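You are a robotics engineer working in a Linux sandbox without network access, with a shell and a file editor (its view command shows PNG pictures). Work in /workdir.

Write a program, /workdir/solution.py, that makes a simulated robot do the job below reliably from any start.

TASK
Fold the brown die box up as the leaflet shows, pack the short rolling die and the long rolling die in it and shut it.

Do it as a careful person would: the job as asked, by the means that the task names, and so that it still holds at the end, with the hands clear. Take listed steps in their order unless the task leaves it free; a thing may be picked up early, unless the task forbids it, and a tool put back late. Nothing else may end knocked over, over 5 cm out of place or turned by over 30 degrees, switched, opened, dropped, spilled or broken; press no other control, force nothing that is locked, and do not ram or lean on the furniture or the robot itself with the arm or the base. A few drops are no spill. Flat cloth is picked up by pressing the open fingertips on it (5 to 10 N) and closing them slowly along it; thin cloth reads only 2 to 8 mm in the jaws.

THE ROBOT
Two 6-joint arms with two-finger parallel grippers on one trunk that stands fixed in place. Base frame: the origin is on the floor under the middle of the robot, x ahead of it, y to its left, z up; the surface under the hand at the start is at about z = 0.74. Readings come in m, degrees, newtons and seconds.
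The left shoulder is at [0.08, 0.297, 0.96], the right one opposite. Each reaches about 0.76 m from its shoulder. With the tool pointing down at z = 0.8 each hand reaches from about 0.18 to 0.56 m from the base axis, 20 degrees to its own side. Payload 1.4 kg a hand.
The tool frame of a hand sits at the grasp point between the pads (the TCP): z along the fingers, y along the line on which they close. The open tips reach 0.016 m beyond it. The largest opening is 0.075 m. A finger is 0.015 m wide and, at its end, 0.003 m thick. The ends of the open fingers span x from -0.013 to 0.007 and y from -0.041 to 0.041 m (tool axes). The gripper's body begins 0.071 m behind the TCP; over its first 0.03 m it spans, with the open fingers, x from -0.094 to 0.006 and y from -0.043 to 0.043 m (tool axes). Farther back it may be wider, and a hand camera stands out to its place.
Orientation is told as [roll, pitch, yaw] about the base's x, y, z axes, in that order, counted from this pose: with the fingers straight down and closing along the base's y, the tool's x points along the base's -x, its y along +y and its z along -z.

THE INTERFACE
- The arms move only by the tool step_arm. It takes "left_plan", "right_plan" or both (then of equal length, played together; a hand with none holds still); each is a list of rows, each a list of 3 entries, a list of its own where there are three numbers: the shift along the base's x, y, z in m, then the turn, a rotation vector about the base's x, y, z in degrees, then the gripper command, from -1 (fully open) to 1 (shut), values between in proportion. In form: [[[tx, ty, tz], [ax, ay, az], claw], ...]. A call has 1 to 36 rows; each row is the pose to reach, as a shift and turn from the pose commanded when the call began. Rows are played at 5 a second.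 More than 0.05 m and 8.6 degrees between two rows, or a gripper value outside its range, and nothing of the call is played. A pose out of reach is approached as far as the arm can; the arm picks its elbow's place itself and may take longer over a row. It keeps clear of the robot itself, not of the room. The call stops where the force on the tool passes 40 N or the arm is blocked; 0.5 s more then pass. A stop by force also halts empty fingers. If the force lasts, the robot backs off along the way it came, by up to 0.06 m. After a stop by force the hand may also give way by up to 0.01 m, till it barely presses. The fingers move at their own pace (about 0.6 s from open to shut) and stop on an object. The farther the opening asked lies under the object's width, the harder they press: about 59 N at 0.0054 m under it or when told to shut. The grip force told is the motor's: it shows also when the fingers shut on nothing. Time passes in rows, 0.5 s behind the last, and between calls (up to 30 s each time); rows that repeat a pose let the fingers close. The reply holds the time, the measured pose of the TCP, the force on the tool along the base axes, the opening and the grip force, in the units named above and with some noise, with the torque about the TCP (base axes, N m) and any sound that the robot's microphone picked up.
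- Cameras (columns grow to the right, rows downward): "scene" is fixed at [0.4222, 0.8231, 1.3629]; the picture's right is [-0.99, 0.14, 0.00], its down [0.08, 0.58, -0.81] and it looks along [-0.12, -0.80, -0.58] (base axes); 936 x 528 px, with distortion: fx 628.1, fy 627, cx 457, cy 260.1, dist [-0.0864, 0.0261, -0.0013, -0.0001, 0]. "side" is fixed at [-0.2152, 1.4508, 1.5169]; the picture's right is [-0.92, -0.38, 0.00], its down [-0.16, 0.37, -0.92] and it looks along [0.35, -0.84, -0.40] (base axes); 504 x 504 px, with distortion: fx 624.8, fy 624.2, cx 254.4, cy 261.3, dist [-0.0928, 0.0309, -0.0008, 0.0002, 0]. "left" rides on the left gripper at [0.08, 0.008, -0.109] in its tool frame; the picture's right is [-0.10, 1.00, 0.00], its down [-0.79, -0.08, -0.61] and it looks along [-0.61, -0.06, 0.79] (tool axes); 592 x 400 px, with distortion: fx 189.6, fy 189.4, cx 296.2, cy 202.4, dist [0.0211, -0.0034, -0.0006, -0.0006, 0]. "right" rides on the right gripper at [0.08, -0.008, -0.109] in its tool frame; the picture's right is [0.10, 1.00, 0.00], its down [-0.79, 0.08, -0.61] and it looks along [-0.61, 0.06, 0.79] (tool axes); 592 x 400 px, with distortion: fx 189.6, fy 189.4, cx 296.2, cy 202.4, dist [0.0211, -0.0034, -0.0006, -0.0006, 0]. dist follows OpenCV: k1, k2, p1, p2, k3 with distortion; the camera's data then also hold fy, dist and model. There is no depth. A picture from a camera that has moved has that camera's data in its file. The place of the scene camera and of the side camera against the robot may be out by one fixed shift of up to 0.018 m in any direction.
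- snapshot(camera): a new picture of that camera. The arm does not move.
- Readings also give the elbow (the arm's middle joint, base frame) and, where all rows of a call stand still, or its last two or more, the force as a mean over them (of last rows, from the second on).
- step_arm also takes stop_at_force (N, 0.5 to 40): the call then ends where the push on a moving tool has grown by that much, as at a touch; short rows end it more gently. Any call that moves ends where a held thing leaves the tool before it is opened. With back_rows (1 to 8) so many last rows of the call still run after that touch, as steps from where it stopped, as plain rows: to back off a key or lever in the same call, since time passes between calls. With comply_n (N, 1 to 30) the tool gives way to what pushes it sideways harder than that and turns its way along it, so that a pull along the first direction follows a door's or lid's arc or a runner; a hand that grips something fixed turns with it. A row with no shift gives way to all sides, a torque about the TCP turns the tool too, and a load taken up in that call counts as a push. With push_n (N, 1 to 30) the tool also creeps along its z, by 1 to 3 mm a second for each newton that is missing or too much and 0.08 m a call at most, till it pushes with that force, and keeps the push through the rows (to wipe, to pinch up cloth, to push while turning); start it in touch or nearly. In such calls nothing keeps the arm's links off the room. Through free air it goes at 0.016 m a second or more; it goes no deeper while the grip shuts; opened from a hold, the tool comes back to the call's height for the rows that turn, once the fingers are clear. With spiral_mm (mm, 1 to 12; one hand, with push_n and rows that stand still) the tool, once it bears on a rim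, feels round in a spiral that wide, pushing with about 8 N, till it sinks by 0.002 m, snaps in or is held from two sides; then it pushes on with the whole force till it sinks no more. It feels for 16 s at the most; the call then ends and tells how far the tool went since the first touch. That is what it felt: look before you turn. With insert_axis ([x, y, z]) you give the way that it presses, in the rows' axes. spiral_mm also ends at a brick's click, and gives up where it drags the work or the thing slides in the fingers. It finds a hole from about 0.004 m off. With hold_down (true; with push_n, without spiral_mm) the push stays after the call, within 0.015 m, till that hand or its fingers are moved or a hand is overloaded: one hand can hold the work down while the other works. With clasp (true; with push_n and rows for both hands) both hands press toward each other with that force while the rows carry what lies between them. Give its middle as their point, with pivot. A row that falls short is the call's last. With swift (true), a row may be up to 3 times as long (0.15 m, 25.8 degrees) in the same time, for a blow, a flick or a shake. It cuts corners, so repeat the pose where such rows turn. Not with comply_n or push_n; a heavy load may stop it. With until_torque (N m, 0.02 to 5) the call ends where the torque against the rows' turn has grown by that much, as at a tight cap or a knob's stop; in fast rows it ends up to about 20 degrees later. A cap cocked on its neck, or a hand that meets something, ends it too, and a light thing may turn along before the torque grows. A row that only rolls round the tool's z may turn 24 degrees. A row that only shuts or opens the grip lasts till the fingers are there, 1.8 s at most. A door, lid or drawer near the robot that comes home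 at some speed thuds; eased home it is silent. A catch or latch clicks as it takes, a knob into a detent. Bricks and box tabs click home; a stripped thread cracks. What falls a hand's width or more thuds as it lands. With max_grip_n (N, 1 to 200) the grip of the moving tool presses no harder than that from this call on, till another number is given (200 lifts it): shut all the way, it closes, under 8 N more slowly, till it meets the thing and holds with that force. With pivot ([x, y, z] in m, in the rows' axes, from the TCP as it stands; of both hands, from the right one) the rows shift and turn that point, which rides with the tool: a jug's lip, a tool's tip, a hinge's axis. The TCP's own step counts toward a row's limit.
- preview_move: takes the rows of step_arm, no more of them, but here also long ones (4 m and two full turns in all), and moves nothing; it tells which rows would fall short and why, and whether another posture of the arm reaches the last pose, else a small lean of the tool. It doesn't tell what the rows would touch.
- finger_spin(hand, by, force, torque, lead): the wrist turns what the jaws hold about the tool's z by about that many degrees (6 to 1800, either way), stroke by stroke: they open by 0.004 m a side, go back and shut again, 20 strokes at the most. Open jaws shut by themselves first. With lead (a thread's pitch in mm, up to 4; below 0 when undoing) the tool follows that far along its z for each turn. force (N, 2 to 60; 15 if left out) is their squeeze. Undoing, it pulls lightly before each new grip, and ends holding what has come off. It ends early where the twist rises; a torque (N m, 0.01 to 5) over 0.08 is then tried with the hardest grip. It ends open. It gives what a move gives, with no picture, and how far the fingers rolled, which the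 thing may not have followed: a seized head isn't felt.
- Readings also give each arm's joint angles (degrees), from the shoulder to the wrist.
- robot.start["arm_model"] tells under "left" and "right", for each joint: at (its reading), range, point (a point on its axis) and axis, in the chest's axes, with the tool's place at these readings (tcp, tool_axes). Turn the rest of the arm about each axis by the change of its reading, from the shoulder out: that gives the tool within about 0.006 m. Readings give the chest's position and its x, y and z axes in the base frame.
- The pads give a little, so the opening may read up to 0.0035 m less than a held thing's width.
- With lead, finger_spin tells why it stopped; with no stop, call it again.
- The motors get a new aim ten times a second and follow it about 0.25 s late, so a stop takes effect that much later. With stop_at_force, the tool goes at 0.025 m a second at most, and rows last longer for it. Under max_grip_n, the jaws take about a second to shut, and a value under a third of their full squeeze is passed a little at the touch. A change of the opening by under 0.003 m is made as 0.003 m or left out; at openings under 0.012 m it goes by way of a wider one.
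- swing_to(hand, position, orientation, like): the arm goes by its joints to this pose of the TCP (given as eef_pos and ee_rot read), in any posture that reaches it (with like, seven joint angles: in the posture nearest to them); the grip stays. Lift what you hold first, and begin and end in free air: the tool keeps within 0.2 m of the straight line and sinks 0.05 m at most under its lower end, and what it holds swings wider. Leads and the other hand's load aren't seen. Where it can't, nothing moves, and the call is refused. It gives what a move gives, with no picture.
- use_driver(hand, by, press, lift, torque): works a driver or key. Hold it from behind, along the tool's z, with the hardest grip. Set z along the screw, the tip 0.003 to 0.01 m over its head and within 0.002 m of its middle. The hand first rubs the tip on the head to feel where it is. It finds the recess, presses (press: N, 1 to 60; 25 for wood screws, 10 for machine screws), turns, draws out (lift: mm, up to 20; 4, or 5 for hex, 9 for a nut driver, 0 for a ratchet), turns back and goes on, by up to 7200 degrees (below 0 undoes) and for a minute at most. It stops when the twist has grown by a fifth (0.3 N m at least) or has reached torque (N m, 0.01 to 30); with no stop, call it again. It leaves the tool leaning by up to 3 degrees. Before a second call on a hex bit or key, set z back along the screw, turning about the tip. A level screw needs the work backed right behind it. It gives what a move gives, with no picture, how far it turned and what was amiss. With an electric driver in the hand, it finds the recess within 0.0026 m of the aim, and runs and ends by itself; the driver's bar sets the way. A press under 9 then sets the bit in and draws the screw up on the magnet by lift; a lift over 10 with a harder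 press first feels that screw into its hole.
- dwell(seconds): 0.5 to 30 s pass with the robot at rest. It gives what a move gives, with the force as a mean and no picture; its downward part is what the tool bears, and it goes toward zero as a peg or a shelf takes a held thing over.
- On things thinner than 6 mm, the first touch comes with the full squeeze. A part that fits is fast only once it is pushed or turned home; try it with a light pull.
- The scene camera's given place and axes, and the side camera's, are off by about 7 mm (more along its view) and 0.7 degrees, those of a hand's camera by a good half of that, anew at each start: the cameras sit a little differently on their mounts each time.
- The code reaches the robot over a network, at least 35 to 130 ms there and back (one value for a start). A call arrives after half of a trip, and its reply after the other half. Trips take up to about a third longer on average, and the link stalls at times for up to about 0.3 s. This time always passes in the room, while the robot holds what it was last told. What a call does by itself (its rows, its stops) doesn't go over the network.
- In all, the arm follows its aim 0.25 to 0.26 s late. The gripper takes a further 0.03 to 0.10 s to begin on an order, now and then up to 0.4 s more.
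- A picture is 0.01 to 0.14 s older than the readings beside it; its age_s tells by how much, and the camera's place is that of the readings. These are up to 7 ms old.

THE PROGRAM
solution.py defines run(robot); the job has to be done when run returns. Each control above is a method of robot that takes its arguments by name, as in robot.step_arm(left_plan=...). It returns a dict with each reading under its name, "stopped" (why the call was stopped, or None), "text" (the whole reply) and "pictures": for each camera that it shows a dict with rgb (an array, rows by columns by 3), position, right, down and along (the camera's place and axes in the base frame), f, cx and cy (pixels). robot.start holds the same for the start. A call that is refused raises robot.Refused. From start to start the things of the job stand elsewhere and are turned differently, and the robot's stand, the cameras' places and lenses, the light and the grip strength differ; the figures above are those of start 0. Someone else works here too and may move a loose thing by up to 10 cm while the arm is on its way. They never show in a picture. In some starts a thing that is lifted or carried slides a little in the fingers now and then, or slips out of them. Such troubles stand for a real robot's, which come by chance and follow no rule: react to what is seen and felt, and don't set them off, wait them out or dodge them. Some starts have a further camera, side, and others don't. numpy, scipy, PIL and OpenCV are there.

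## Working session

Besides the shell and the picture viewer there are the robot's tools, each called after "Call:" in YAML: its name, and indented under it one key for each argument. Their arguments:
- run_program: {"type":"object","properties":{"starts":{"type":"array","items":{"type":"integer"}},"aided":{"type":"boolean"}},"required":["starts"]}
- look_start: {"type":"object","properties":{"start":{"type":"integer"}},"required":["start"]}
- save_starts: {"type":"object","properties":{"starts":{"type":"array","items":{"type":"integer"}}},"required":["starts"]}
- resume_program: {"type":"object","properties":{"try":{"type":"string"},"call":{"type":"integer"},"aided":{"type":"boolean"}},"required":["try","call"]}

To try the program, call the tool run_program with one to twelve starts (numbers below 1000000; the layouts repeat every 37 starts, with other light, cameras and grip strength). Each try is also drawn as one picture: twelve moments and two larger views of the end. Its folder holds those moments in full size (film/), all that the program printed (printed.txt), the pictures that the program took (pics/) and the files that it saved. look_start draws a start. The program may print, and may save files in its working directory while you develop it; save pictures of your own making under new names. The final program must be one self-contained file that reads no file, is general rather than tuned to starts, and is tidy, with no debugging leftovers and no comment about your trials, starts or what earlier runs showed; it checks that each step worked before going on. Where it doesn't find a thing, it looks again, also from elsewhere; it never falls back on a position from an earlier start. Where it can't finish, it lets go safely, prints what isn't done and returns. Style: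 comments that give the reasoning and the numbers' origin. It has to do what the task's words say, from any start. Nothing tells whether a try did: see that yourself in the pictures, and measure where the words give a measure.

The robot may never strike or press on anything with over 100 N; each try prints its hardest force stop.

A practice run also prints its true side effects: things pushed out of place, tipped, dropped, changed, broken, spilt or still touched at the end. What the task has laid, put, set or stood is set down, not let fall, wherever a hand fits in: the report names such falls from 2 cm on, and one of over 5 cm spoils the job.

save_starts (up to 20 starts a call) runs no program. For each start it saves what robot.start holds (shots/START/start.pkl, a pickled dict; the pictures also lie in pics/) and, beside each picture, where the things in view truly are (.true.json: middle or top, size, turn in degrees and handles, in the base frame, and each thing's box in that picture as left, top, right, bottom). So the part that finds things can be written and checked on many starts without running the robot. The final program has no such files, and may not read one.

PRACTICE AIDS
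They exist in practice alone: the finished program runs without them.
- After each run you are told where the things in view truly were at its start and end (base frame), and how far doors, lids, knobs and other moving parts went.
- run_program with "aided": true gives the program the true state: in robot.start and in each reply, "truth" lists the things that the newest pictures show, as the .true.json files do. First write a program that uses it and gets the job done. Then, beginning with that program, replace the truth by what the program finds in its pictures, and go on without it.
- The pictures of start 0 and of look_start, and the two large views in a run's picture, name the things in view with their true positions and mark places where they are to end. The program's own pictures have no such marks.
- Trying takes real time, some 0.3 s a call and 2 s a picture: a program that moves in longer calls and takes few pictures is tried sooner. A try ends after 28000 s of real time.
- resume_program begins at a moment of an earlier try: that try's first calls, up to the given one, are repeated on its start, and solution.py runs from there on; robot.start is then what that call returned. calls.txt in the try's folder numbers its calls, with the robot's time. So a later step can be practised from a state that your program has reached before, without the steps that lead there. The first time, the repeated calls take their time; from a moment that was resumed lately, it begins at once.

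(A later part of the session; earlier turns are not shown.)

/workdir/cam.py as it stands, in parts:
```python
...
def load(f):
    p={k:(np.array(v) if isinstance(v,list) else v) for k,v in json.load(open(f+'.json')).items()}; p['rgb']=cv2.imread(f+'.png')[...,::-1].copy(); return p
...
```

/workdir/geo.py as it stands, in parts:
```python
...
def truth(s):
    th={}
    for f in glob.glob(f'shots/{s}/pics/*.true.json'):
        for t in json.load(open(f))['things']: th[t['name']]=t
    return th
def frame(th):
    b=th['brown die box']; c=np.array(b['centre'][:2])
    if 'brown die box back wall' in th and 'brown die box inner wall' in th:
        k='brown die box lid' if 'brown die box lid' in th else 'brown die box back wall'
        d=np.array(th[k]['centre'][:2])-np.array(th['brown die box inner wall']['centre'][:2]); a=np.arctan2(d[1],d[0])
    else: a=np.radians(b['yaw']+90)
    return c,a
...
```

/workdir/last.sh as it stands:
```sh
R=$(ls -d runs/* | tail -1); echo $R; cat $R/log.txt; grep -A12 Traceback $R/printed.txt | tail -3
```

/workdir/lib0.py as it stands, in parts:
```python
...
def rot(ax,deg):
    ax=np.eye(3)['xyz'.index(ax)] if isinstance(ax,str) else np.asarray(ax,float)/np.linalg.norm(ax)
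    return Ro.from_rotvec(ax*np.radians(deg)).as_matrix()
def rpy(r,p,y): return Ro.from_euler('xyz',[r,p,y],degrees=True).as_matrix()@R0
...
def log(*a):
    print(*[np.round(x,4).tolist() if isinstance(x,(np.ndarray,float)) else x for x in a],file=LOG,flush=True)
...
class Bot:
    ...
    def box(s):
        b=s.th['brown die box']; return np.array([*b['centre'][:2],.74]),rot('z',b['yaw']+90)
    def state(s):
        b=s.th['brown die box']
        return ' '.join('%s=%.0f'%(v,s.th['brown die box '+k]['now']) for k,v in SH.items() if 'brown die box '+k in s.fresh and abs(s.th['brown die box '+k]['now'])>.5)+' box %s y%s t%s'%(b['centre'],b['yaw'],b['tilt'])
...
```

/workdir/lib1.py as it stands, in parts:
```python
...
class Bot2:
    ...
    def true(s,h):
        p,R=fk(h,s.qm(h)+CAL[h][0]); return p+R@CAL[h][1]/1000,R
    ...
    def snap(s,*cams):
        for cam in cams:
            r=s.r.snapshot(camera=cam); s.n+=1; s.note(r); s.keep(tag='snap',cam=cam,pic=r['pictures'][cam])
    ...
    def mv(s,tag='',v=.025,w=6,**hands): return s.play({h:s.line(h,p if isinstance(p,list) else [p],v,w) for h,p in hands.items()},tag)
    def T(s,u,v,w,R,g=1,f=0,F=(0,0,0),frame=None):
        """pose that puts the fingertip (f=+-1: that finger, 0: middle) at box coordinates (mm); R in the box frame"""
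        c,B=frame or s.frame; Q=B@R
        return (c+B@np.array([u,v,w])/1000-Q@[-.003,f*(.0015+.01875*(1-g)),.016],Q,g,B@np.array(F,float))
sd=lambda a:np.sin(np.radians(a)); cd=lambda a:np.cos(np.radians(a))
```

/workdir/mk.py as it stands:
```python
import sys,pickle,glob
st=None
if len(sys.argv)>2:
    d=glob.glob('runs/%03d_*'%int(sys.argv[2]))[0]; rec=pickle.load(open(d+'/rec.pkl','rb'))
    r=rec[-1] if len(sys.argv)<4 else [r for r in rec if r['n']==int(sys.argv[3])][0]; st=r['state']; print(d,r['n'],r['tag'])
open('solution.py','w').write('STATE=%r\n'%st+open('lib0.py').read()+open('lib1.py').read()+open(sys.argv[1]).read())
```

View /workdir/runs/012_start22/film.png

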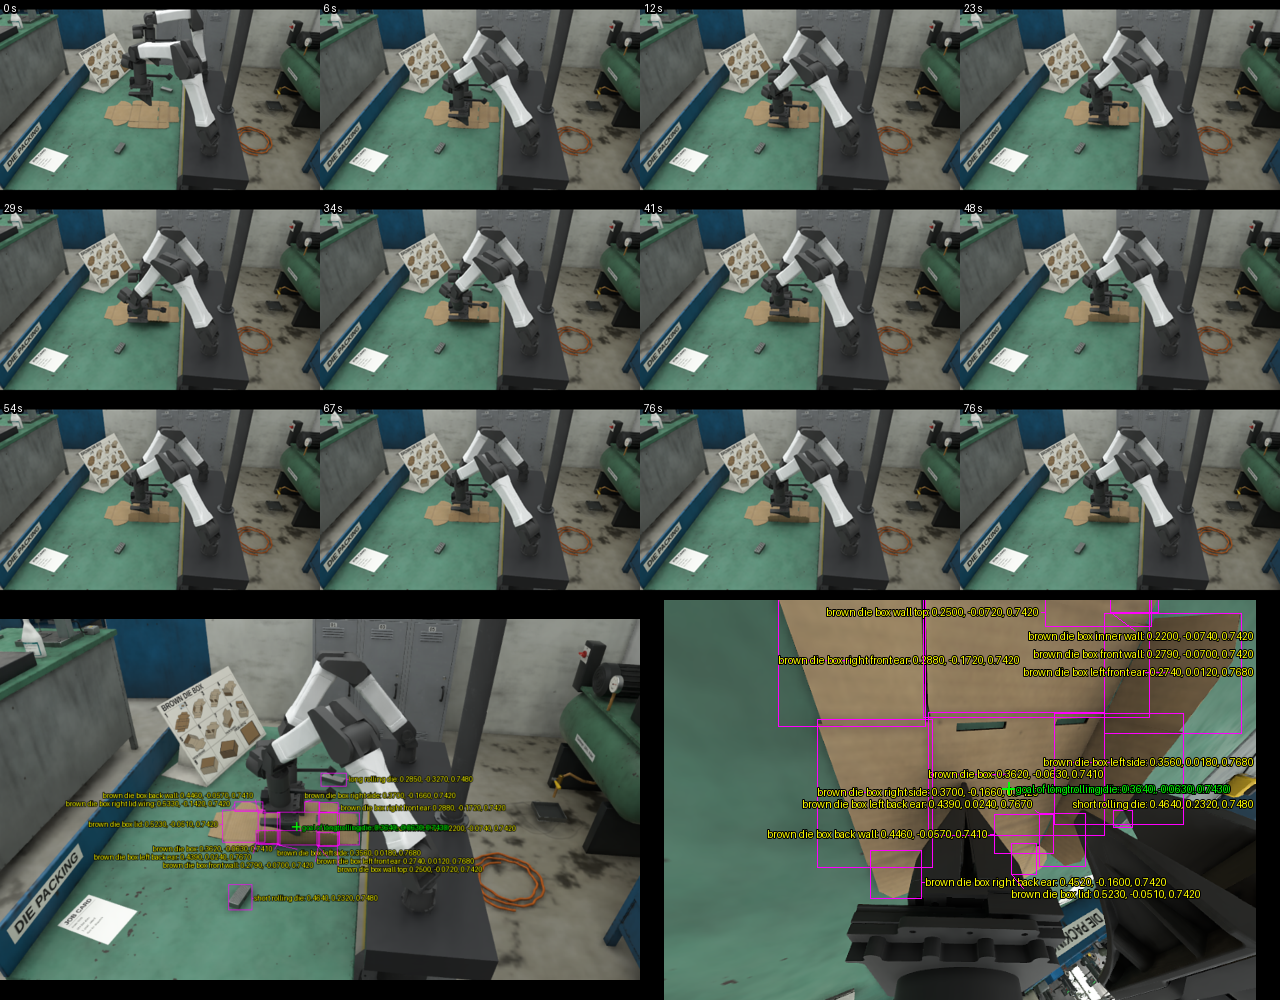

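```bash
cd /workdir && cat > e3.py <<'EOF'
def run(robot):
    b=Bot2(robot); b.frame=b.box(); T=b.T
    L=lambda v,w,F=(0,0,0),g=1: T(0,v,w,rpy(-15,0,0),g,0,F)
    arc=lambda a,t=0,r=42: L(76.5+r*cd(a)+4*sd(a),1.5+r*sd(a)-2*cd(a),(0,-t*sd(a),t*cd(a)))
    b.mv('out',.005,left=[T(0,110,42,rpy(-15,0,0),-1,1),T(0,110,75,rpy(-15,0,0),-1,1)])
    b.mv('shut',.01,left=[L(115,75),L(115,75),L(115,75),L(115,75),arc(45)])
    for a,hold in ((135,10),(150,0),(160,0),(170,0),(180,0),(185,10)):
        b.mv('p%d'%a,.006,left=[arc(x,min(4.5,max(0,x-70)*.1)) for x in np.linspace(50,a,12)])
        if hold: robot.dwell(seconds=hold); b.snap('left'); log(b.state())
        b.mv('back',.006,left=[arc(x) for x in np.linspace(a,50,12)])
    b.snap('left')
    robot.dwell(seconds=20); b.snap('left'); log(b.state())
EOF
python3 mk.py e3.py 12
```

```text
runs/012_start22 41 snap
```

Call:
resume_program:
  try: "012_start22"
  call: 42
  aided: true

```text
start 22: the program ran to its end; ended at 186 s after 21 calls; force stops 0; side effects: die box is still touched; picture: runs/013_start22/film.png
truly, at the start (base frame, m): brown die box middle [0.362, -0.063, 0.741], turned -86.0 degrees; short rolling die middle [0.464, 0.232, 0.748], turned -105.0 degrees; brown die box inside top [0.364, -0.063, 0.743], turned -86.0 degrees; long rolling die middle [0.285, -0.327, 0.748], turned -23.0 degrees; brown die box left side middle [0.355, 0.04, 0.741], turned to -0.0 degrees (shut 90.0, open 0.0); brown die box left front ear middle [0.272, 0.033, 0.741], turned to -0.0 degrees (shut 90.0, open 0.0); brown die box left back ear middle [0.437, 0.046, 0.741], turned to 0.0 degrees (shut 90.0, open 0.0); brown die box front wall middle [0.279, -0.07, 0.741], turned to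 -0.0 degrees (shut 90.0, open 0.0); brown die box right front ear middle [0.288, -0.172, 0.741], turned to -0.0 degrees (shut 90.0, open 0.0); brown die box right side middle [0.37, -0.166, 0.741], turned to -0.0 degrees (shut 90.0, open 0.0); brown die box wall top middle [0.25, -0.072, 0.741], turned to -0.0 degrees (shut 90.0, open 0.0); brown die box back wall middle [0.446, -0.057, 0.741], turned to -0.0 degrees (shut 90.0, open 0.0); brown die box left lid wing middle [0.519, 0.039, 0.741], turned to 0.0 degrees (shut 90.0, open 0.0); brown die box inner wall middle [0.22, -0.074, 0.741], turned to -0.0 degrees (shut 90.0, open 0.0); brown die box right back ear middle [0.453, -0.16, 0.741], turned to 0.0 degrees (shut 90.0, open 0.0); brown die box lid middle [0.523, -0.051, 0.741], turned to -0.0 degrees (shut 90.0, open 0.0)
truly, at the end (base frame, m): brown die box middle [0.362, -0.063, 0.741], turned -86.0 degrees; short rolling die middle [0.464, 0.232, 0.748], turned -105.0 degrees; brown die box inside top [0.364, -0.063, 0.743], turned -86.0 degrees; long rolling die middle [0.285, -0.327, 0.748], turned -23.0 degrees; brown die box left side middle [0.357, 0.01, 0.768], turned to 95.2 degrees (shut 90.0, open 0.0); brown die box right side middle [0.37, -0.166, 0.742], turned to 0.2 degrees (shut 90.0, open 0.0); brown die box left front ear middle [0.281, 0.025, 0.77], turned to -42.1 degrees (shut 90.0, open 0.0); brown die box left back ear middle [0.43, 0.035, 0.77], turned to -42.1 degrees (shut 90.0, open 0.0); brown die box right front ear middle [0.288, -0.172, 0.742], turned to -0.0 degrees (shut 90.0, open 0.0); brown die box right back ear middle [0.452, -0.16, 0.742], turned to 0.1 degrees (shut 90.0, open 0.0); brown die box front wall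 middle [0.279, -0.069, 0.742], turned to 0.0 degrees (shut 90.0, open 0.0); brown die box back wall middle [0.445, -0.057, 0.742], turned to 0.1 degrees (shut 90.0, open 0.0); brown die box wall top middle [0.249, -0.072, 0.742], turned to -0.0 degrees (shut 90.0, open 0.0); brown die box inner wall middle [0.22, -0.074, 0.742], turned to -0.0 degrees (shut 90.0, open 0.0); brown die box left lid wing middle [0.519, 0.039, 0.742], turned to -0.0 degrees (shut 90.0, open 0.0); brown die box right lid wing middle [0.532, -0.142, 0.742], turned to 0.0 degrees (shut 90.0, open 0.0)
truly, parts that move: brown die box left side turns from 90 (shut) to 0 (open) degrees: -0 at the start, -0 to 159.8 on the way, 95.2 at the end; brown die box left front ear turns from 90 (shut) to 0 (open) degrees: -0 at the start, -74.9 to -0 on the way, -42.1 at the end; brown die box left back ear turns from 90 (shut) to 0 (open) degrees: 0 at the start, -74.8 to 0 on the way, -42.1 at the end; brown die box front wall turns from 90 (shut) to 0 (open) degrees: -0 at the start, -0 to -0 on the way, 0 at the end; brown die box right front ear turns from 90 (shut) to 0 (open) degrees: -0 at the start, -0 to -0 on the way, -0 at the end; brown die box right side turns from 90 (shut) to 0 (open) degrees: -0 at the start, -0 to 0.2 on the way, 0.2 at the end; brown die box wall top turns from 90 (shut) to 0 (open) degrees: -0 at the start, -0 to -0 on the way, -0 at the end; brown die box back wall turns from 90 (shut) to 0 (open) degrees: -0 at the start, -0 to 0.1 on the way, 0.1 at the end
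```

```bash
cd /workdir && sh last.sh
```

```text
runs/013_start22
42 out l [0, 2, 0] F [1, -2, -2] Ls=71 Lf=-1 Lb=-1 box [0.362, -0.063, 0.741] y-86.0 t0 
43 shut l [-2, 0, -2] F [1, 1, 2] Ls=71 Lf=-1 Lb=-1 box [0.362, -0.063, 0.741] y-86.0 t0 
44 p135 l [2, -7, -1] F [-5, 7, 3] Ls=135 Lf=-2 Lb=-2 box [0.362, -0.063, 0.741] y-86.0 t0 
Ls=136 Lf=-3 Lb=-3 box [0.362, -0.063, 0.741] y-86.0 t0
46 back l [-3, 2, -4] F [4, -3, -1] Ls=81 Lf=-1 Lb=-1 box [0.362, -0.063, 0.741] y-86.0 t0 
47 p150 l [0, -2, 5] F [-4, 5, 8] Ls=139 Lf=-8 Lb=-8 box [0.362, -0.063, 0.741] y-86.0 t0 
48 back l [0, 2, -2] F [3, -2, -1] Ls=82 Lf=-1 Lb=-1 box [0.362, -0.063, 0.741] y-86.0 t0 
49 p160 l [0, 0, 10] F [-3, 5, 11] Ls=142 Lf=-14 Lb=-14 box [0.362, -0.063, 0.741] y-86.0 t0 
50 back l [-2, 2, -3] F [-4, 0, 0] Ls=83 Lf=-3 Lb=-3 box [0.362, -0.063, 0.741] y-86.0 t0 
51 p170 l [0, 2, 14] F [-4, 6, 12] Ls=144 Lf=-20 Lb=-20 box [0.362, -0.063, 0.741] y-86.0 t0 
52 back l [0, 1, -2] F [3, -3, -1] Ls=84 Lf=-8 Lb=-8 box [0.362, -0.063, 0.741] y-86.0 t0 
53 p180 l [-1, 1, 19] F [-5, 5, 14] Ls=147 Lf=-29 Lb=-29 box [0.362, -0.063, 0.741] y-86.0 t0 
54 back l [-1, 2, -2] F [4, -3, -1] Ls=86 Lf=-12 Lb=-12 box [0.362, -0.063, 0.741] y-86.0 t0 
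55 p185 l [0, 1, 21] F [-4, 6, 14] Ls=150 Lf=-39 Lb=-39 box [0.362, -0.063, 0.741] y-86.0 t0 
Ls=160 Lf=-75 Lb=-75 box [0.362, -0.063, 0.741] y-86.0 t0
57 back l [0, 1, -2] F [2, -3, -1] Ls=95 Lf=-42 Lb=-42 box [0.362, -0.063, 0.741] y-86.0 t0 
Ls=95 Lf=-42 Lb=-42 box [0.362, -0.063, 0.741] y-86.0 t0
```

```bash
cd /workdir
cat lay.py top.py geo.py cam.py; ls v; python3 -c "
import json
t=json.load(open('shots/22/pics/000_scene.true.json'))
print(json.dumps(t)[:1500])"
```

```text
import json,pickle,glob,numpy as np
names=set()
for s in range(37):
    th={}
    for f in glob.glob(f'shots/{s}/pics/*.true.json'):
        for t in json.load(open(f))['things']: th[t['name']]=t
    d=pickle.load(open(f'shots/{s}/start.pkl','rb'))
    names|=set(th)
    b=th.get('brown die box'); a=th.get('short rolling die'); l=th.get('long rolling die')
    f=lambda a:(a['centre'][:2],a['yaw']) if a else None
    print(s,b['centre'],b['size'],'liddir %.0f'%((b['yaw']+90+180)%360-180),'S',f(a),'L',f(l),len(th),list(d['pictures'])[3:],np.round(d['pictures']['scene']['position'],2),d['left_eef_pos'],d['right_eef_pos'])
print(sorted(names))
from geo import *
def proj(p,P):
    P=P-p['position']; d=P@p['along']; x=P@p['right']/d; y=P@p['down']/d
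    r2=x*x+y*y;k1,k2,p1,p2,_=p['dist'];g=1+k1*r2+k2*r2*r2
    X=(x*g+2*p1*x*y+p2*(r2+2*x*x))*p['f']+p['cx'];Y=(y*g+p1*(r2+2*y*y)+2*p2*x*y)*p['fy']+p['cy']
    X[(d<0)|(r2>5)]=-10
    return X.astype('f4'),Y.astype('f4')
ims=[]
for s in range(37):
    th=truth(s); c,a=frame(th)
    ps=pickle.load(open(f'shots/{s}/start.pkl','rb'))['pictures']
    y,x=np.meshgrid(np.arange(600,-600,-4)/1000,np.arange(900,50,-4)/1000)
    P=np.stack([x,y,0*x+.74],-1); out=np.zeros(x.shape+(3,),'u1'); done=np.zeros(x.shape,bool)
    for cam in('scene','left','right','side'):
        X,Y=proj(ps[cam],P); im=cv2.remap(ps[cam]['rgb'][...,::-1].copy(),X,Y,cv2.INTER_LINEAR)
        if cam=='scene': out=im.copy()
        hsv=cv2.cvtColor(im,cv2.COLOR_BGR2HSV); m=(hsv[...,1]>60)&(hsv[...,0]>8)&(hsv[...,0]<92)&(hsv[...,2]>50)&~done
        out[m]=im[m]; done|=m
    for xx in(.2,.3,.4,.5): cv2.line(out,(145,int((.9-xx)*250)),(155,int((.9-xx)*250)),(0,0,255))
    cv2.putText(out,str(s),(4,14),0,.5,(0,255,255),1); ims.append(out)
while len(ims)%6: ims.append(0*out)
cv2.imwrite('v/m.png',np.vstack([np.hstack(ims[i:i+6]) for i in range(0,len(ims),6)]))
import json,glob,numpy as np,pickle,cv2
from collections import defaultdict
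def truth(s):
    th={}
    for f in glob.glob(f'shots/{s}/pics/*.true.json'):
        for t in json.load(open(f))['things']: th[t['name']]=t
    return th
def frame(th):
    b=th['brown die box']; c=np.array(b['centre'][:2])
    if 'brown die box back wall' in th and 'brown die box inner wall' in th:
        k='brown die box lid' if 'brown die box lid' in th else 'brown die box back wall'
        d=np.array(th[k]['centre'][:2])-np.array(th['brown die box inner wall']['centre'][:2]); a=np.arctan2(d[1],d[0])
    else: a=np.radians(b['yaw']+90)
    return c,a
if __name__=='__main__':
    acc=defaultdict(list)
    for s in range(37):
        th=truth(s)
        if len(th)<16: continue
        c,a=frame(th); R=np.array([[np.cos(a),np.sin(a)],[-np.sin(a),np.cos(a)]])
        for n,t in th.items():
            if 'box' not in n: continue
            for k in('centre','pivot','top','handles'):
                if k in t:
                    p=np.array(t[k]).ravel(); acc[n[14:],k].append(R@(p[:2]-c))
    for k in sorted(acc): print(k,np.round(np.mean(acc[k],0)*1000,1),np.round(np.std(acc[k],0)*1000,1),len(acc[k]))
    # rectified average
    ims=[]
    for s in [0,2,5,9,10,15,16,17,12,18,19]:
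        th=truth(s); c,a=frame(th)
        p=pickle.load(open(f'shots/{s}/start.pkl','rb'))['pictures']['scene']
        S=4
        u,v=np.meshgrid(np.arange(-200*S,280*S)/S/1000,np.arange(150*S,-150*S,-1)/S/1000)
        P=np.stack([c[0]+u*np.cos(a)-v*np.sin(a),c[1]+u*np.sin(a)+v*np.cos(a),0*u+.743],-1)-p['position']
        x=P@p['right']/(P@p['along']); y=P@p['down']/(P@p['along'])
        r2=x*x+y*y;k1,k2,p1,p2,_=p['dist'];g=1+k1*r2+k2*r2*r2
        X=(x*g+2*p1*x*y+p2*(r2+2*x*x))*p['f']+p['cx'];Y=(y*g+p1*(r2+2*y*y)+2*p2*x*y)*p['fy']+p['cy']
        im=cv2.remap(p['rgb'][...,::-1].copy(),X.astype('f4'),Y.astype('f4'),cv2.INTER_CUBIC)
        cv2.imwrite(f'v/rect{s}.png',im)
import json,numpy as np,cv2
def load(f):
    p={k:(np.array(v) if isinstance(v,list) else v) for k,v in json.load(open(f+'.json')).items()}; p['rgb']=cv2.imread(f+'.png')[...,::-1].copy(); return p
def proj(p,P):
    P=np.asarray(P)-p['position']; d=P@p['along']; x=P@p['right']/d; y=P@p['down']/d
    r2=x*x+y*y;k1,k2,p1,p2,_=p['dist'];g=1+k1*r2+k2*r2*r2
    return np.stack([(x*g+2*p1*x*y+p2*(r2+2*x*x))*p['f']+p['cx'],(y*g+p1*(r2+2*y*y)+2*p2*x*y)*p['fy']+p['cy']],-1)
all.png
blank.png
leaf.png
m.png
rect0.png
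rect10.png
rect12.png
rect15.png
rect16.png
rect17.png
rect18.png
rect19.png
rect2.png
rect5.png
rect9.png
{"time_s": 0.0, "things": [{"name": "brown die box", "centre": [0.362, -0.063, 0.741], "size": [0.153, 0.113, 0.003], "yaw": -86.0, "tilt": 0, "foot_top_z": [0.74, 0.743], "box": [405, 280, 467, 330]}, {"name": "short rolling die", "centre": [0.464, 0.232, 0.748], "size": [0.064, 0.028, 0.016], "yaw": -105.0, "tilt": 0, "foot_top_z": [0.74, 0.756], "box": [334, 388, 368, 425]}, {"name": "brown die box inside", "top": [0.364, -0.063, 0.743], "size": [0.126, 0.076], "yaw": -86.0}, {"name": "long rolling die", "centre": [0.285, -0.327, 0.748], "size": [0.08, 0.028, 0.016], "yaw": -23.0, "tilt": 0, "foot_top_z": [0.74, 0.756], "box": [469, 225, 506, 244]}, {"name": "brown die box left side", "centre": [0.355, 0.04, 0.741], "moves": "turns", "axis": [1.0, 0.08, 0.0], "pivot": [0.357, 0.013, 0.741], "now": -0.0, "shut_open": [90.0, 0.0], "box": [403, 328, 463, 349]}, {"name": "brown die box left front ear", "centre": [0.272, 0.033, 0.741], "handles": [[0.251, 0.021, 0.741]], "moves": "turns", "axis": [-0.08, 1.0, 0.0], "pivot": [0.302, 0.036, 0.741], "now": -0.0, "shut_open": [90.0, 0.0], "box": [462, 331, 494, 349]}, {"name": "brown die box left back ear", "centre": [0.437, 0.046, 0.741], "handles": [[0.46, 0.037, 0.741]], "moves": "turns", "axis": [0.08, -1.0, 0.0], "pivot": [0.408, 0.044, 0.741], "now": 0.0, "shut_open": [90.0, 0.0], "box": [372, 328, 407, 347]}, {"name": "brown die box front wall", "centre": [0.279, -0.07, 0.741], "moves": "turns", "axis": [-0.08, 1.0, 0.0], "p
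```

```bash
cd /workdir && python3 top.py && python3 -c "
import json,glob
from geo import *
for s in (22,9,2,5):
  th=truth(s);c,a=frame(th);R=np.array([[np.cos(a),np.sin(a)],[-np.sin(a),np.cos(a)]])
  print(s,[(n[14:],np.round(R@(np.array(t['handles'][0][:2])-c)*1000).tolist()) for n,t in th.items() if 'handles' in t])
"
```

```text
22 [('left front ear', [-104.0, 92.0]), ('left back ear', [105.0, 92.0]), ('right front ear', [-105.0, -99.0]), ('left lid wing', [178.0, 109.0]), ('inner wall', [-160.0, 0.0]), ('right back ear', [106.0, -99.0])]
9 [('left front ear', [-105.0, 93.0]), ('inner wall', [-160.0, 0.0]), ('left back ear', [105.0, 92.0]), ('right front ear', [-105.0, -98.0]), ('left lid wing', [177.0, 110.0]), ('right back ear', [105.0, -98.0])]
2 [('left front ear', [-106.0, 93.0]), ('left back ear', [104.0, 92.0]), ('left lid wing', [177.0, 109.0]), ('inner wall', [-161.0, 0.0]), ('right front ear', [-105.0, -98.0]), ('right back ear', [105.0, -99.0])]
5 [('right front ear', [-106.0, -99.0]), ('inner wall', [-161.0, -1.0]), ('right back ear', [104.0, -99.0]), ('right lid wing', [177.0, -109.0]), ('left front ear', [-106.0, 92.0]), ('lid flap', [249.0, -1.0])]
```

View /workdir/v/m.png

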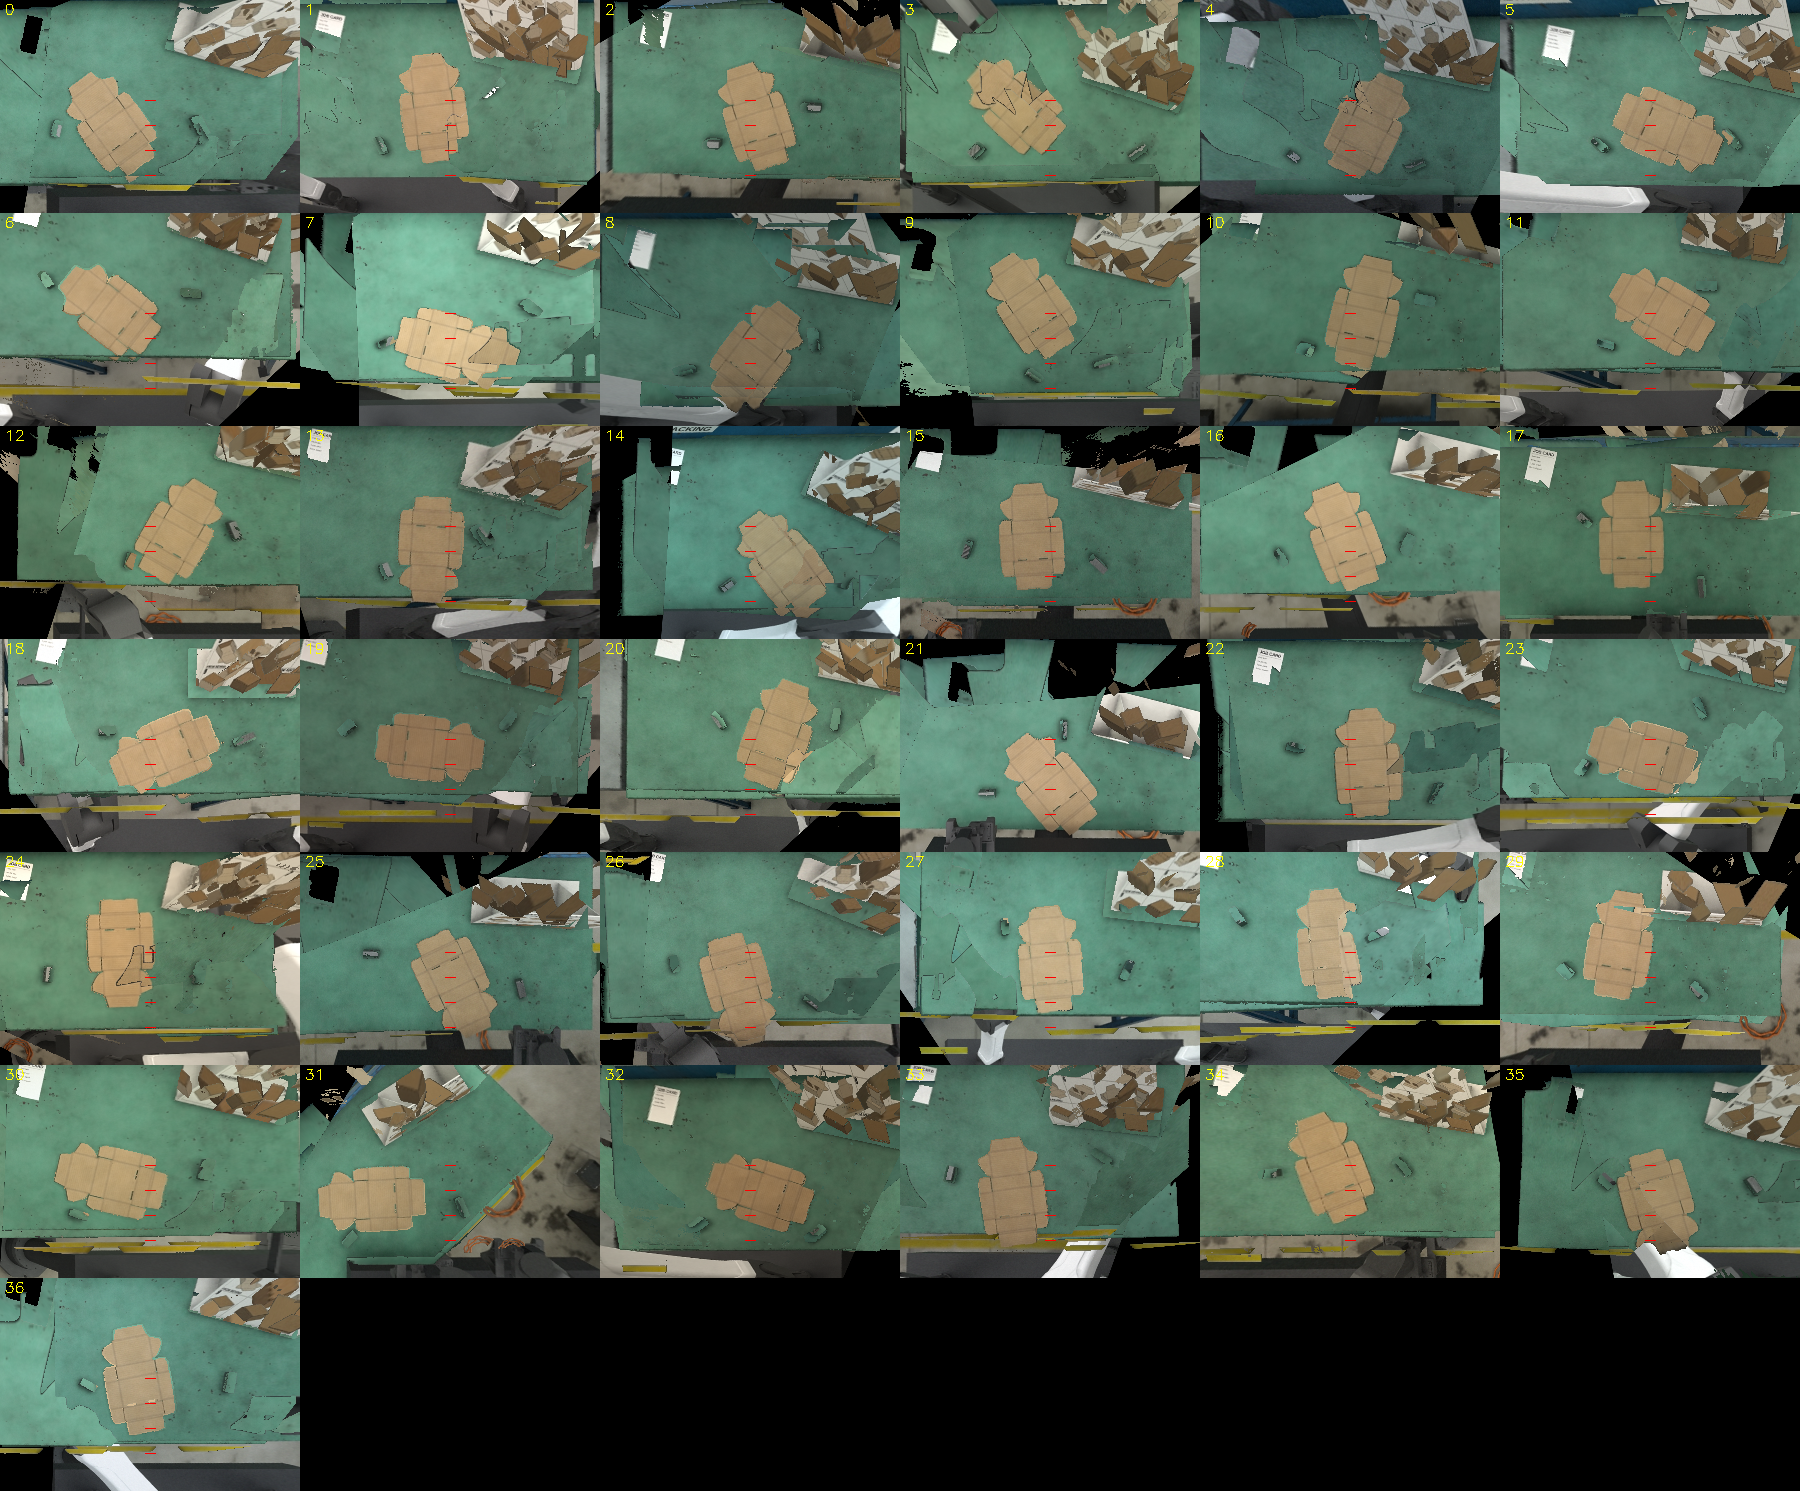

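View /workdir/v/leaf.png

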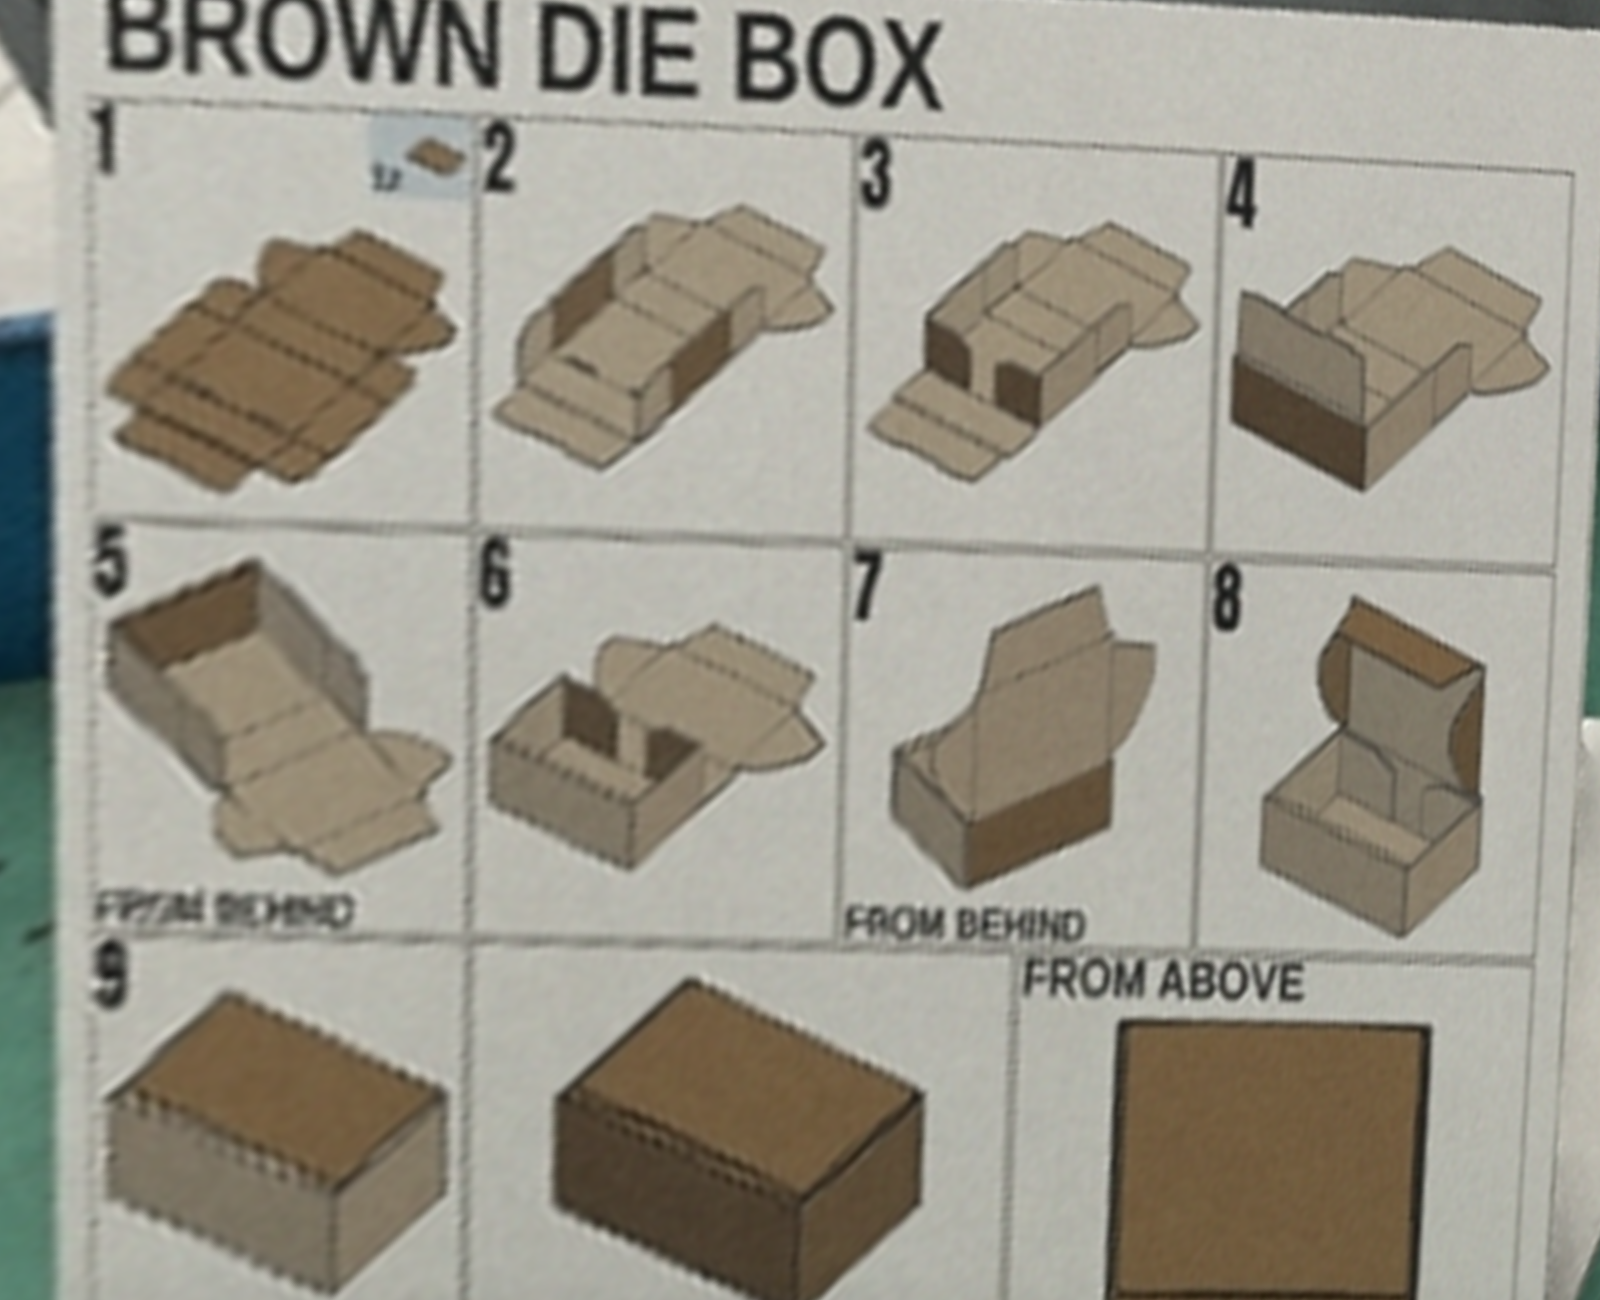

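```bash
cd /workdir
cat > e4.py <<'EOF'
def run(robot):
    b=Bot2(robot); b.frame=b.box(); T=b.T
    for N in (2,6):
        b.frame=b.box()
        P=lambda u,v,w,yaw=0,F=(0,0,0): T(u,v,w,rpy(0,0,yaw),-1,0,F)
        b.mv(right=P(30,0,25)); b.mv('down',.006,right=[P(30,0,3),P(30,0,3,0,(0,0,-N))])
        b.mv('drag',.005,right=P(30,30,3,0,(0,N*.7,-N)))
        b.mv('turn',.005,3,right=P(30,30,3,25,(0,0,-N)))
        b.mv('up',right=P(30,30,30,25))
    b.frame=b.box(); c,B=b.frame
    def two(a,w,N):
        fr=(c,B@rot('z',a)); s=np.sign(a)
        return dict(left=T(0,105,w,rot('z',-a)@rpy(-10,0,0),1,0,(-s*N*.6,0,-N),fr),right=T(0,-105,w,rot('z',-a)@rpy(10,0,0),1,0,(s*N*.6,0,-N),fr))
    b.mv(**two(0,25,0)); b.mv('down',.006,**two(0,3,0)); b.mv('press',**two(0,3,3))
    for a in (10,20,30): b.mv('t%d'%a,.005,**two(a,3,3))
    b.mv('up',**two(30,40,0))
EOF
python3 mk.py e4.py
```

```text
(no output)
```

Call:
run_program:
  starts: [22]
  aided: true

```text
start 22: the program ran to its end; ended at 27 s after 17 calls; force stops 0; side effects: die box is still touched; picture: runs/014_start22/film.png
truly, at the start (base frame, m): brown die box middle [0.362, -0.063, 0.741], turned -86.0 degrees; short rolling die middle [0.464, 0.232, 0.748], turned -105.0 degrees; brown die box inside top [0.364, -0.063, 0.743], turned -86.0 degrees; long rolling die middle [0.285, -0.327, 0.748], turned -23.0 degrees; brown die box left side middle [0.355, 0.04, 0.741], turned to -0.0 degrees (shut 90.0, open 0.0); brown die box left front ear middle [0.272, 0.033, 0.741], turned to -0.0 degrees (shut 90.0, open 0.0); brown die box left back ear middle [0.437, 0.046, 0.741], turned to 0.0 degrees (shut 90.0, open 0.0); brown die box front wall middle [0.279, -0.07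, 0.741], turned to -0.0 degrees (shut 90.0, open 0.0); brown die box right front ear middle [0.288, -0.172, 0.741], turned to -0.0 degrees (shut 90.0, open 0.0); brown die box right side middle [0.37, -0.166, 0.741], turned to -0.0 degrees (shut 90.0, open 0.0); brown die box wall top middle [0.25, -0.072, 0.741], turned to -0.0 degrees (shut 90.0, open 0.0); brown die box back wall middle [0.446, -0.057, 0.741], turned to -0.0 degrees (shut 90.0, open 0.0); brown die box left lid wing middle [0.519, 0.039, 0.741], turned to 0.0 degrees (shut 90.0, open 0.0); brown die box inner wall middle [0.22, -0.074, 0.741], turned to -0.0 degrees (shut 90.0, open 0.0); brown die box right back ear middle [0.453, -0.16, 0.741], turned to 0.0 degrees (shut 90.0, open 0.0); brown die box lid middle [0.523, -0.051, 0.741], turned to -0.0 degrees (shut 90.0, open 0.0)
truly, at the end (base frame, m): brown die box middle [0.365, -0.112, 0.741], turned -81.0 degrees; short rolling die middle [0.464, 0.232, 0.748], turned -105.0 degrees; brown die box inside top [0.367, -0.112, 0.743], turned -81.0 degrees; long rolling die middle [0.285, -0.327, 0.748], turned -23.0 degrees; brown die box back wall middle [0.448, -0.099, 0.742], turned to 0.0 degrees (shut 90.0, open 0.0); brown die box left front ear middle [0.268, -0.023, 0.742], turned to 0.2 degrees (shut 90.0, open 0.0); brown die box right side middle [0.381, -0.214, 0.742], turned to 0.4 degrees (shut 90.0, open 0.0); brown die box right back ear middle [0.463, -0.201, 0.742], turned to 0.3 degrees (shut 90.0, open 0.0); brown die box left side middle [0.35, -0.01, 0.742], turned to 0.4 degrees (shut 90.0, open 0.0); brown die box lid middle [0.525, -0.087, 0.742], turned to -0.1 degrees (shut 90.0, open 0.0); brown die box front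 wall middle [0.283, -0.125, 0.741], turned to 0.1 degrees (shut 90.0, open 0.0); brown die box right lid wing middle [0.541, -0.177, 0.742], turned to 0.0 degrees (shut 90.0, open 0.0); brown die box left back ear middle [0.431, 0.002, 0.742], turned to 0.4 degrees (shut 90.0, open 0.0); brown die box right front ear middle [0.3, -0.226, 0.742], turned to 0.3 degrees (shut 90.0, open 0.0); brown die box wall top middle [0.254, -0.129, 0.741], turned to -0.0 degrees (shut 90.0, open 0.0); brown die box left lid wing middle [0.514, 0.003, 0.742], turned to 0.0 degrees (shut 90.0, open 0.0)
truly, parts that move: brown die box left side turns from 90 (shut) to 0 (open) degrees: -0 at the start, -0 to 0.5 on the way, 0.4 at the end; brown die box left front ear turns from 90 (shut) to 0 (open) degrees: -0 at the start, -0 to 0.2 on the way, 0.2 at the end; brown die box left back ear turns from 90 (shut) to 0 (open) degrees: 0 at the start, 0 to 0.6 on the way, 0.4 at the end; brown die box front wall turns from 90 (shut) to 0 (open) degrees: -0 at the start, -0 to 0.2 on the way, 0.1 at the end; brown die box right front ear turns from 90 (shut) to 0 (open) degrees: -0 at the start, -0 to 0.3 on the way, 0.3 at the end; brown die box right side turns from 90 (shut) to 0 (open) degrees: -0 at the start, -0 to 0.4 on the way, 0.4 at the end; brown die box wall top turns from 90 (shut) to 0 (open) degrees: -0 at the start, -0 to -0 on the way, -0 at the end; brown die box back wall turns from 90 (shut) to 0 (open) degrees: -0 at the start, -0 to 0.2 on the way, 0 at the end
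```

```bash
cd /workdir && sh last.sh
```

```text
runs/014_start22
1  r [0, 1, 0] F [-8, -6, 2]  box [0.362, -0.063, 0.741] y-86.0 t0 
2 down r [-4, 0, -4] F [-1, -1, 4]  box [0.362, -0.063, 0.741] y-86.0 t0 
3 drag r [0, -12, -3] F [-6, -5, 1]  box [0.363, -0.059, 0.741] y-86.0 t0 
4 turn r [0, -10, -3] F [0, 0, 2]  box [0.363, -0.059, 0.741] y-86.0 t0 
5 up r [0, -10, -30] F [1, 0, 1]  box [0.363, -0.059, 0.741] y-86.0 t0 
6  r [7, 5, -25] F [5, 7, 6]  box [0.363, -0.06, 0.741] y-86.0 t0 
7 down r [6, 4, -7] F [-2, 1, 26]  box [0.363, -0.06, 0.741] y-86.0 t0 
8 drag r [8, -12, -9] F [-4, -13, 24] Lb=1 box [0.364, -0.054, 0.741] y-86.0 t0 
9 turn r [11, -5, -9] F [-2, -2, 21] Lb=1 box [0.367, -0.052, 0.741] y-80.0 t0 
10 up r [10, -6, -32] F [7, 2, 5] Lb=1 box [0.366, -0.053, 0.741] y-79.0 t0 
11  l [-1, 1, -1] F [-1, 0, 3] r [16, 21, -28] F [2, 4, 9]  box [0.363, -0.109, 0.741] y-81.0 t0 
12 down l [-1, 2, -1] F [0, 0, 2] r [17, 21, -10] F [-5, 1, 25]  box [0.363, -0.109, 0.741] y-81.0 t0 
13 press l [-2, 3, -4] F [1, -1, 4] r [17, 21, -10] F [-4, 1, 27]  box [0.363, -0.109, 0.741] y-81.0 t0 
14 t10 l [-2, 3, -3] F [7, -2, 0] r [1, 16, -10] F [-7, 0, 23]  box [0.363, -0.109, 0.741] y-81.0 t0 
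15 t20 l [0, 5, -2] F [6, -1, 0] r [-15, 11, -10] F [-7, -5, 23]  box [0.363, -0.109, 0.741] y-81.0 t0 
16 t30 l [-2, 0, -1] F [3, -2, 1] r [-28, 2, -10] F [-7, -6, 23]  box [0.363, -0.109, 0.741] y-81.0 t0 
17 up l [-1, -1, 1] F [1, 1, -4] r [-26, -1, -42] F [1, 1, 0]  box [0.365, -0.112, 0.741] y-81.0 t0 
```

```bash
cd /workdir && cat runs/014_start22/calls.txt | head -8; python3 -c "
import pickle,numpy as np
from lib0 import *
rec=pickle.load(open('runs/014_start22/rec.pkl','rb'))
for r in rec[:7]: print(r['n'],r['tag'],np.round(r['cmd']['right'][0],4),r['r']['right_eef_pos'],r['r']['right_ee_rot'],r['r']['right_joint angles'],r['r']['stopped'])
print(rec[4]['r'].keys())
"
```

```text
1 3.0 s step_arm
2 4.6 s step_arm
3 6.1 s step_arm
4 7.1 s step_arm
5 7.9 s step_arm
6 9.5 s step_arm
7 11.6 s step_arm
8 13.4 s step_arm
1  [ 0.3941 -0.0534  0.7804] [0.391, -0.0564, 0.7852] [-0.4, -3.3, 4.4] [34.1, 46.8, 0.0, 83.6, 47.0, 92.0, 29.7] None
2 down [ 0.3861 -0.0596  0.7494] [0.3883, -0.057, 0.7596] [-0.8, -3.0, 4.2] [34.3, 49.5, 0.0, 85.3, 43.1, 92.2, 30.1] None
3 drag [ 0.387  -0.0191  0.7555] [0.3903, -0.0382, 0.7604] [-0.5, -3.2, 4.4] [36.1, 51.6, 0.0, 80.8, 45.2, 92.1, 31.7] None
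4 turn [ 0.3862 -0.0304  0.7549] [0.3899, -0.0371, 0.7604] [-0.5, -3.4, 6.0] [36.4, 51.6, 0.0, 80.8, 45.0, 92.1, 30.4] None
5 up [ 0.3914 -0.0259  0.8005] [0.3898, -0.0372, 0.7604] [-0.5, -3.4, 6.0] [36.4, 51.6, 0.0, 80.8, 45.0, 92.1, 30.4] None
6  [ 0.3967 -0.0552  0.789 ] [0.4004, -0.0466, 0.761] [5.0, -3.0, -19.6] [31.7, 47.3, 0.0, 89.3, 37.6, 89.2, 51.3] None
7 down [ 0.3875 -0.0635  0.7396] [0.4002, -0.0469, 0.7561] [4.3, -1.5, -20.1] [31.4, 49.0, 0.0, 87.4, 39.2, 88.5, 51.5] None
dict_keys(['stopped', 't', 'left_eef_pos', 'left_ee_rot', 'left_wrist_force', 'left_ft_torque', 'left_finger_gap', 'left_gripper_force', 'left_joint angles', 'left_elbow', 'right_eef_pos', 'right_ee_rot', 'right_wrist_force', 'right_ft_torque', 'right_finger_gap', 'right_gripper_force', 'right_joint angles', 'right_elbow', 'right hand out of reach, approached as far as the arm can', "right joints allow a turn about the tool's z of", 'chest position', 'chest axes', 'truth'])
```

```bash
cd /workdir && python3 -c "
import pickle,numpy as np
rec=pickle.load(open('runs/014_start22/rec.pkl','rb'))
for r in rec[:7]: print(r['n'],r['tag'],{k:v for k,v in r['r'].items() if len(k)>22})
import glob
ks={}
for f in glob.glob('runs/*/rec.pkl'):
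  for r in pickle.load(open(f,'rb')):
    for k,v in r['r'].items():
      if len(k)>22: ks[k]=(f,r['n'],v)
print(ks)
"
```

```text
1  {"right joints allow a turn about the tool's z of": [90.0, -20.0]}
2 down {"right joints allow a turn about the tool's z of": [90.0, -20.0]}
3 drag {'right hand out of reach, approached as far as the arm can': 'row 4 (row 4: the arm would meet the other arm; short by 0.006 m and 0.0 degrees)', "right joints allow a turn about the tool's z of": [80.0, 0.0]}
4 turn {'right hand out of reach, approached as far as the arm can': 'row 2 (row 2: the arm would meet the other arm; short by 0.002 m and 4.0 degrees)', "right joints allow a turn about the tool's z of": [90.0, 0.0]}
5 up {'right hand out of reach, approached as far as the arm can': 'row 1 (row 1: the arm would meet the other arm; short by 0.032 m and 2.0 degrees)', "right joints allow a turn about the tool's z of": [90.0, 0.0]}
6  {"right joints allow a turn about the tool's z of": [60.0, -80.0]}
7 down {"right joints allow a turn about the tool's z of": [60.0, -170.0]}
{"left joints allow a turn about the tool's z of": ('runs/011_start22/rec.pkl', 19, [160.0, -80.0]), "right joints allow a turn about the tool's z of": ('runs/011_start22/rec.pkl', 17, [100.0, -30.0]), 'right hand out of reach, approached as far as the arm can': ('runs/014_start22/rec.pkl', 10, 'row 3 (row 3: the arm would meet the other arm; short by 0.011 m and 0.0 degrees)'), 'stopped in row 1 (left hand)': ('runs/011_start22/rec.pkl', 19, 'the arm was blocked (hand on something outside); the commanded pose is now the measured one')}
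```

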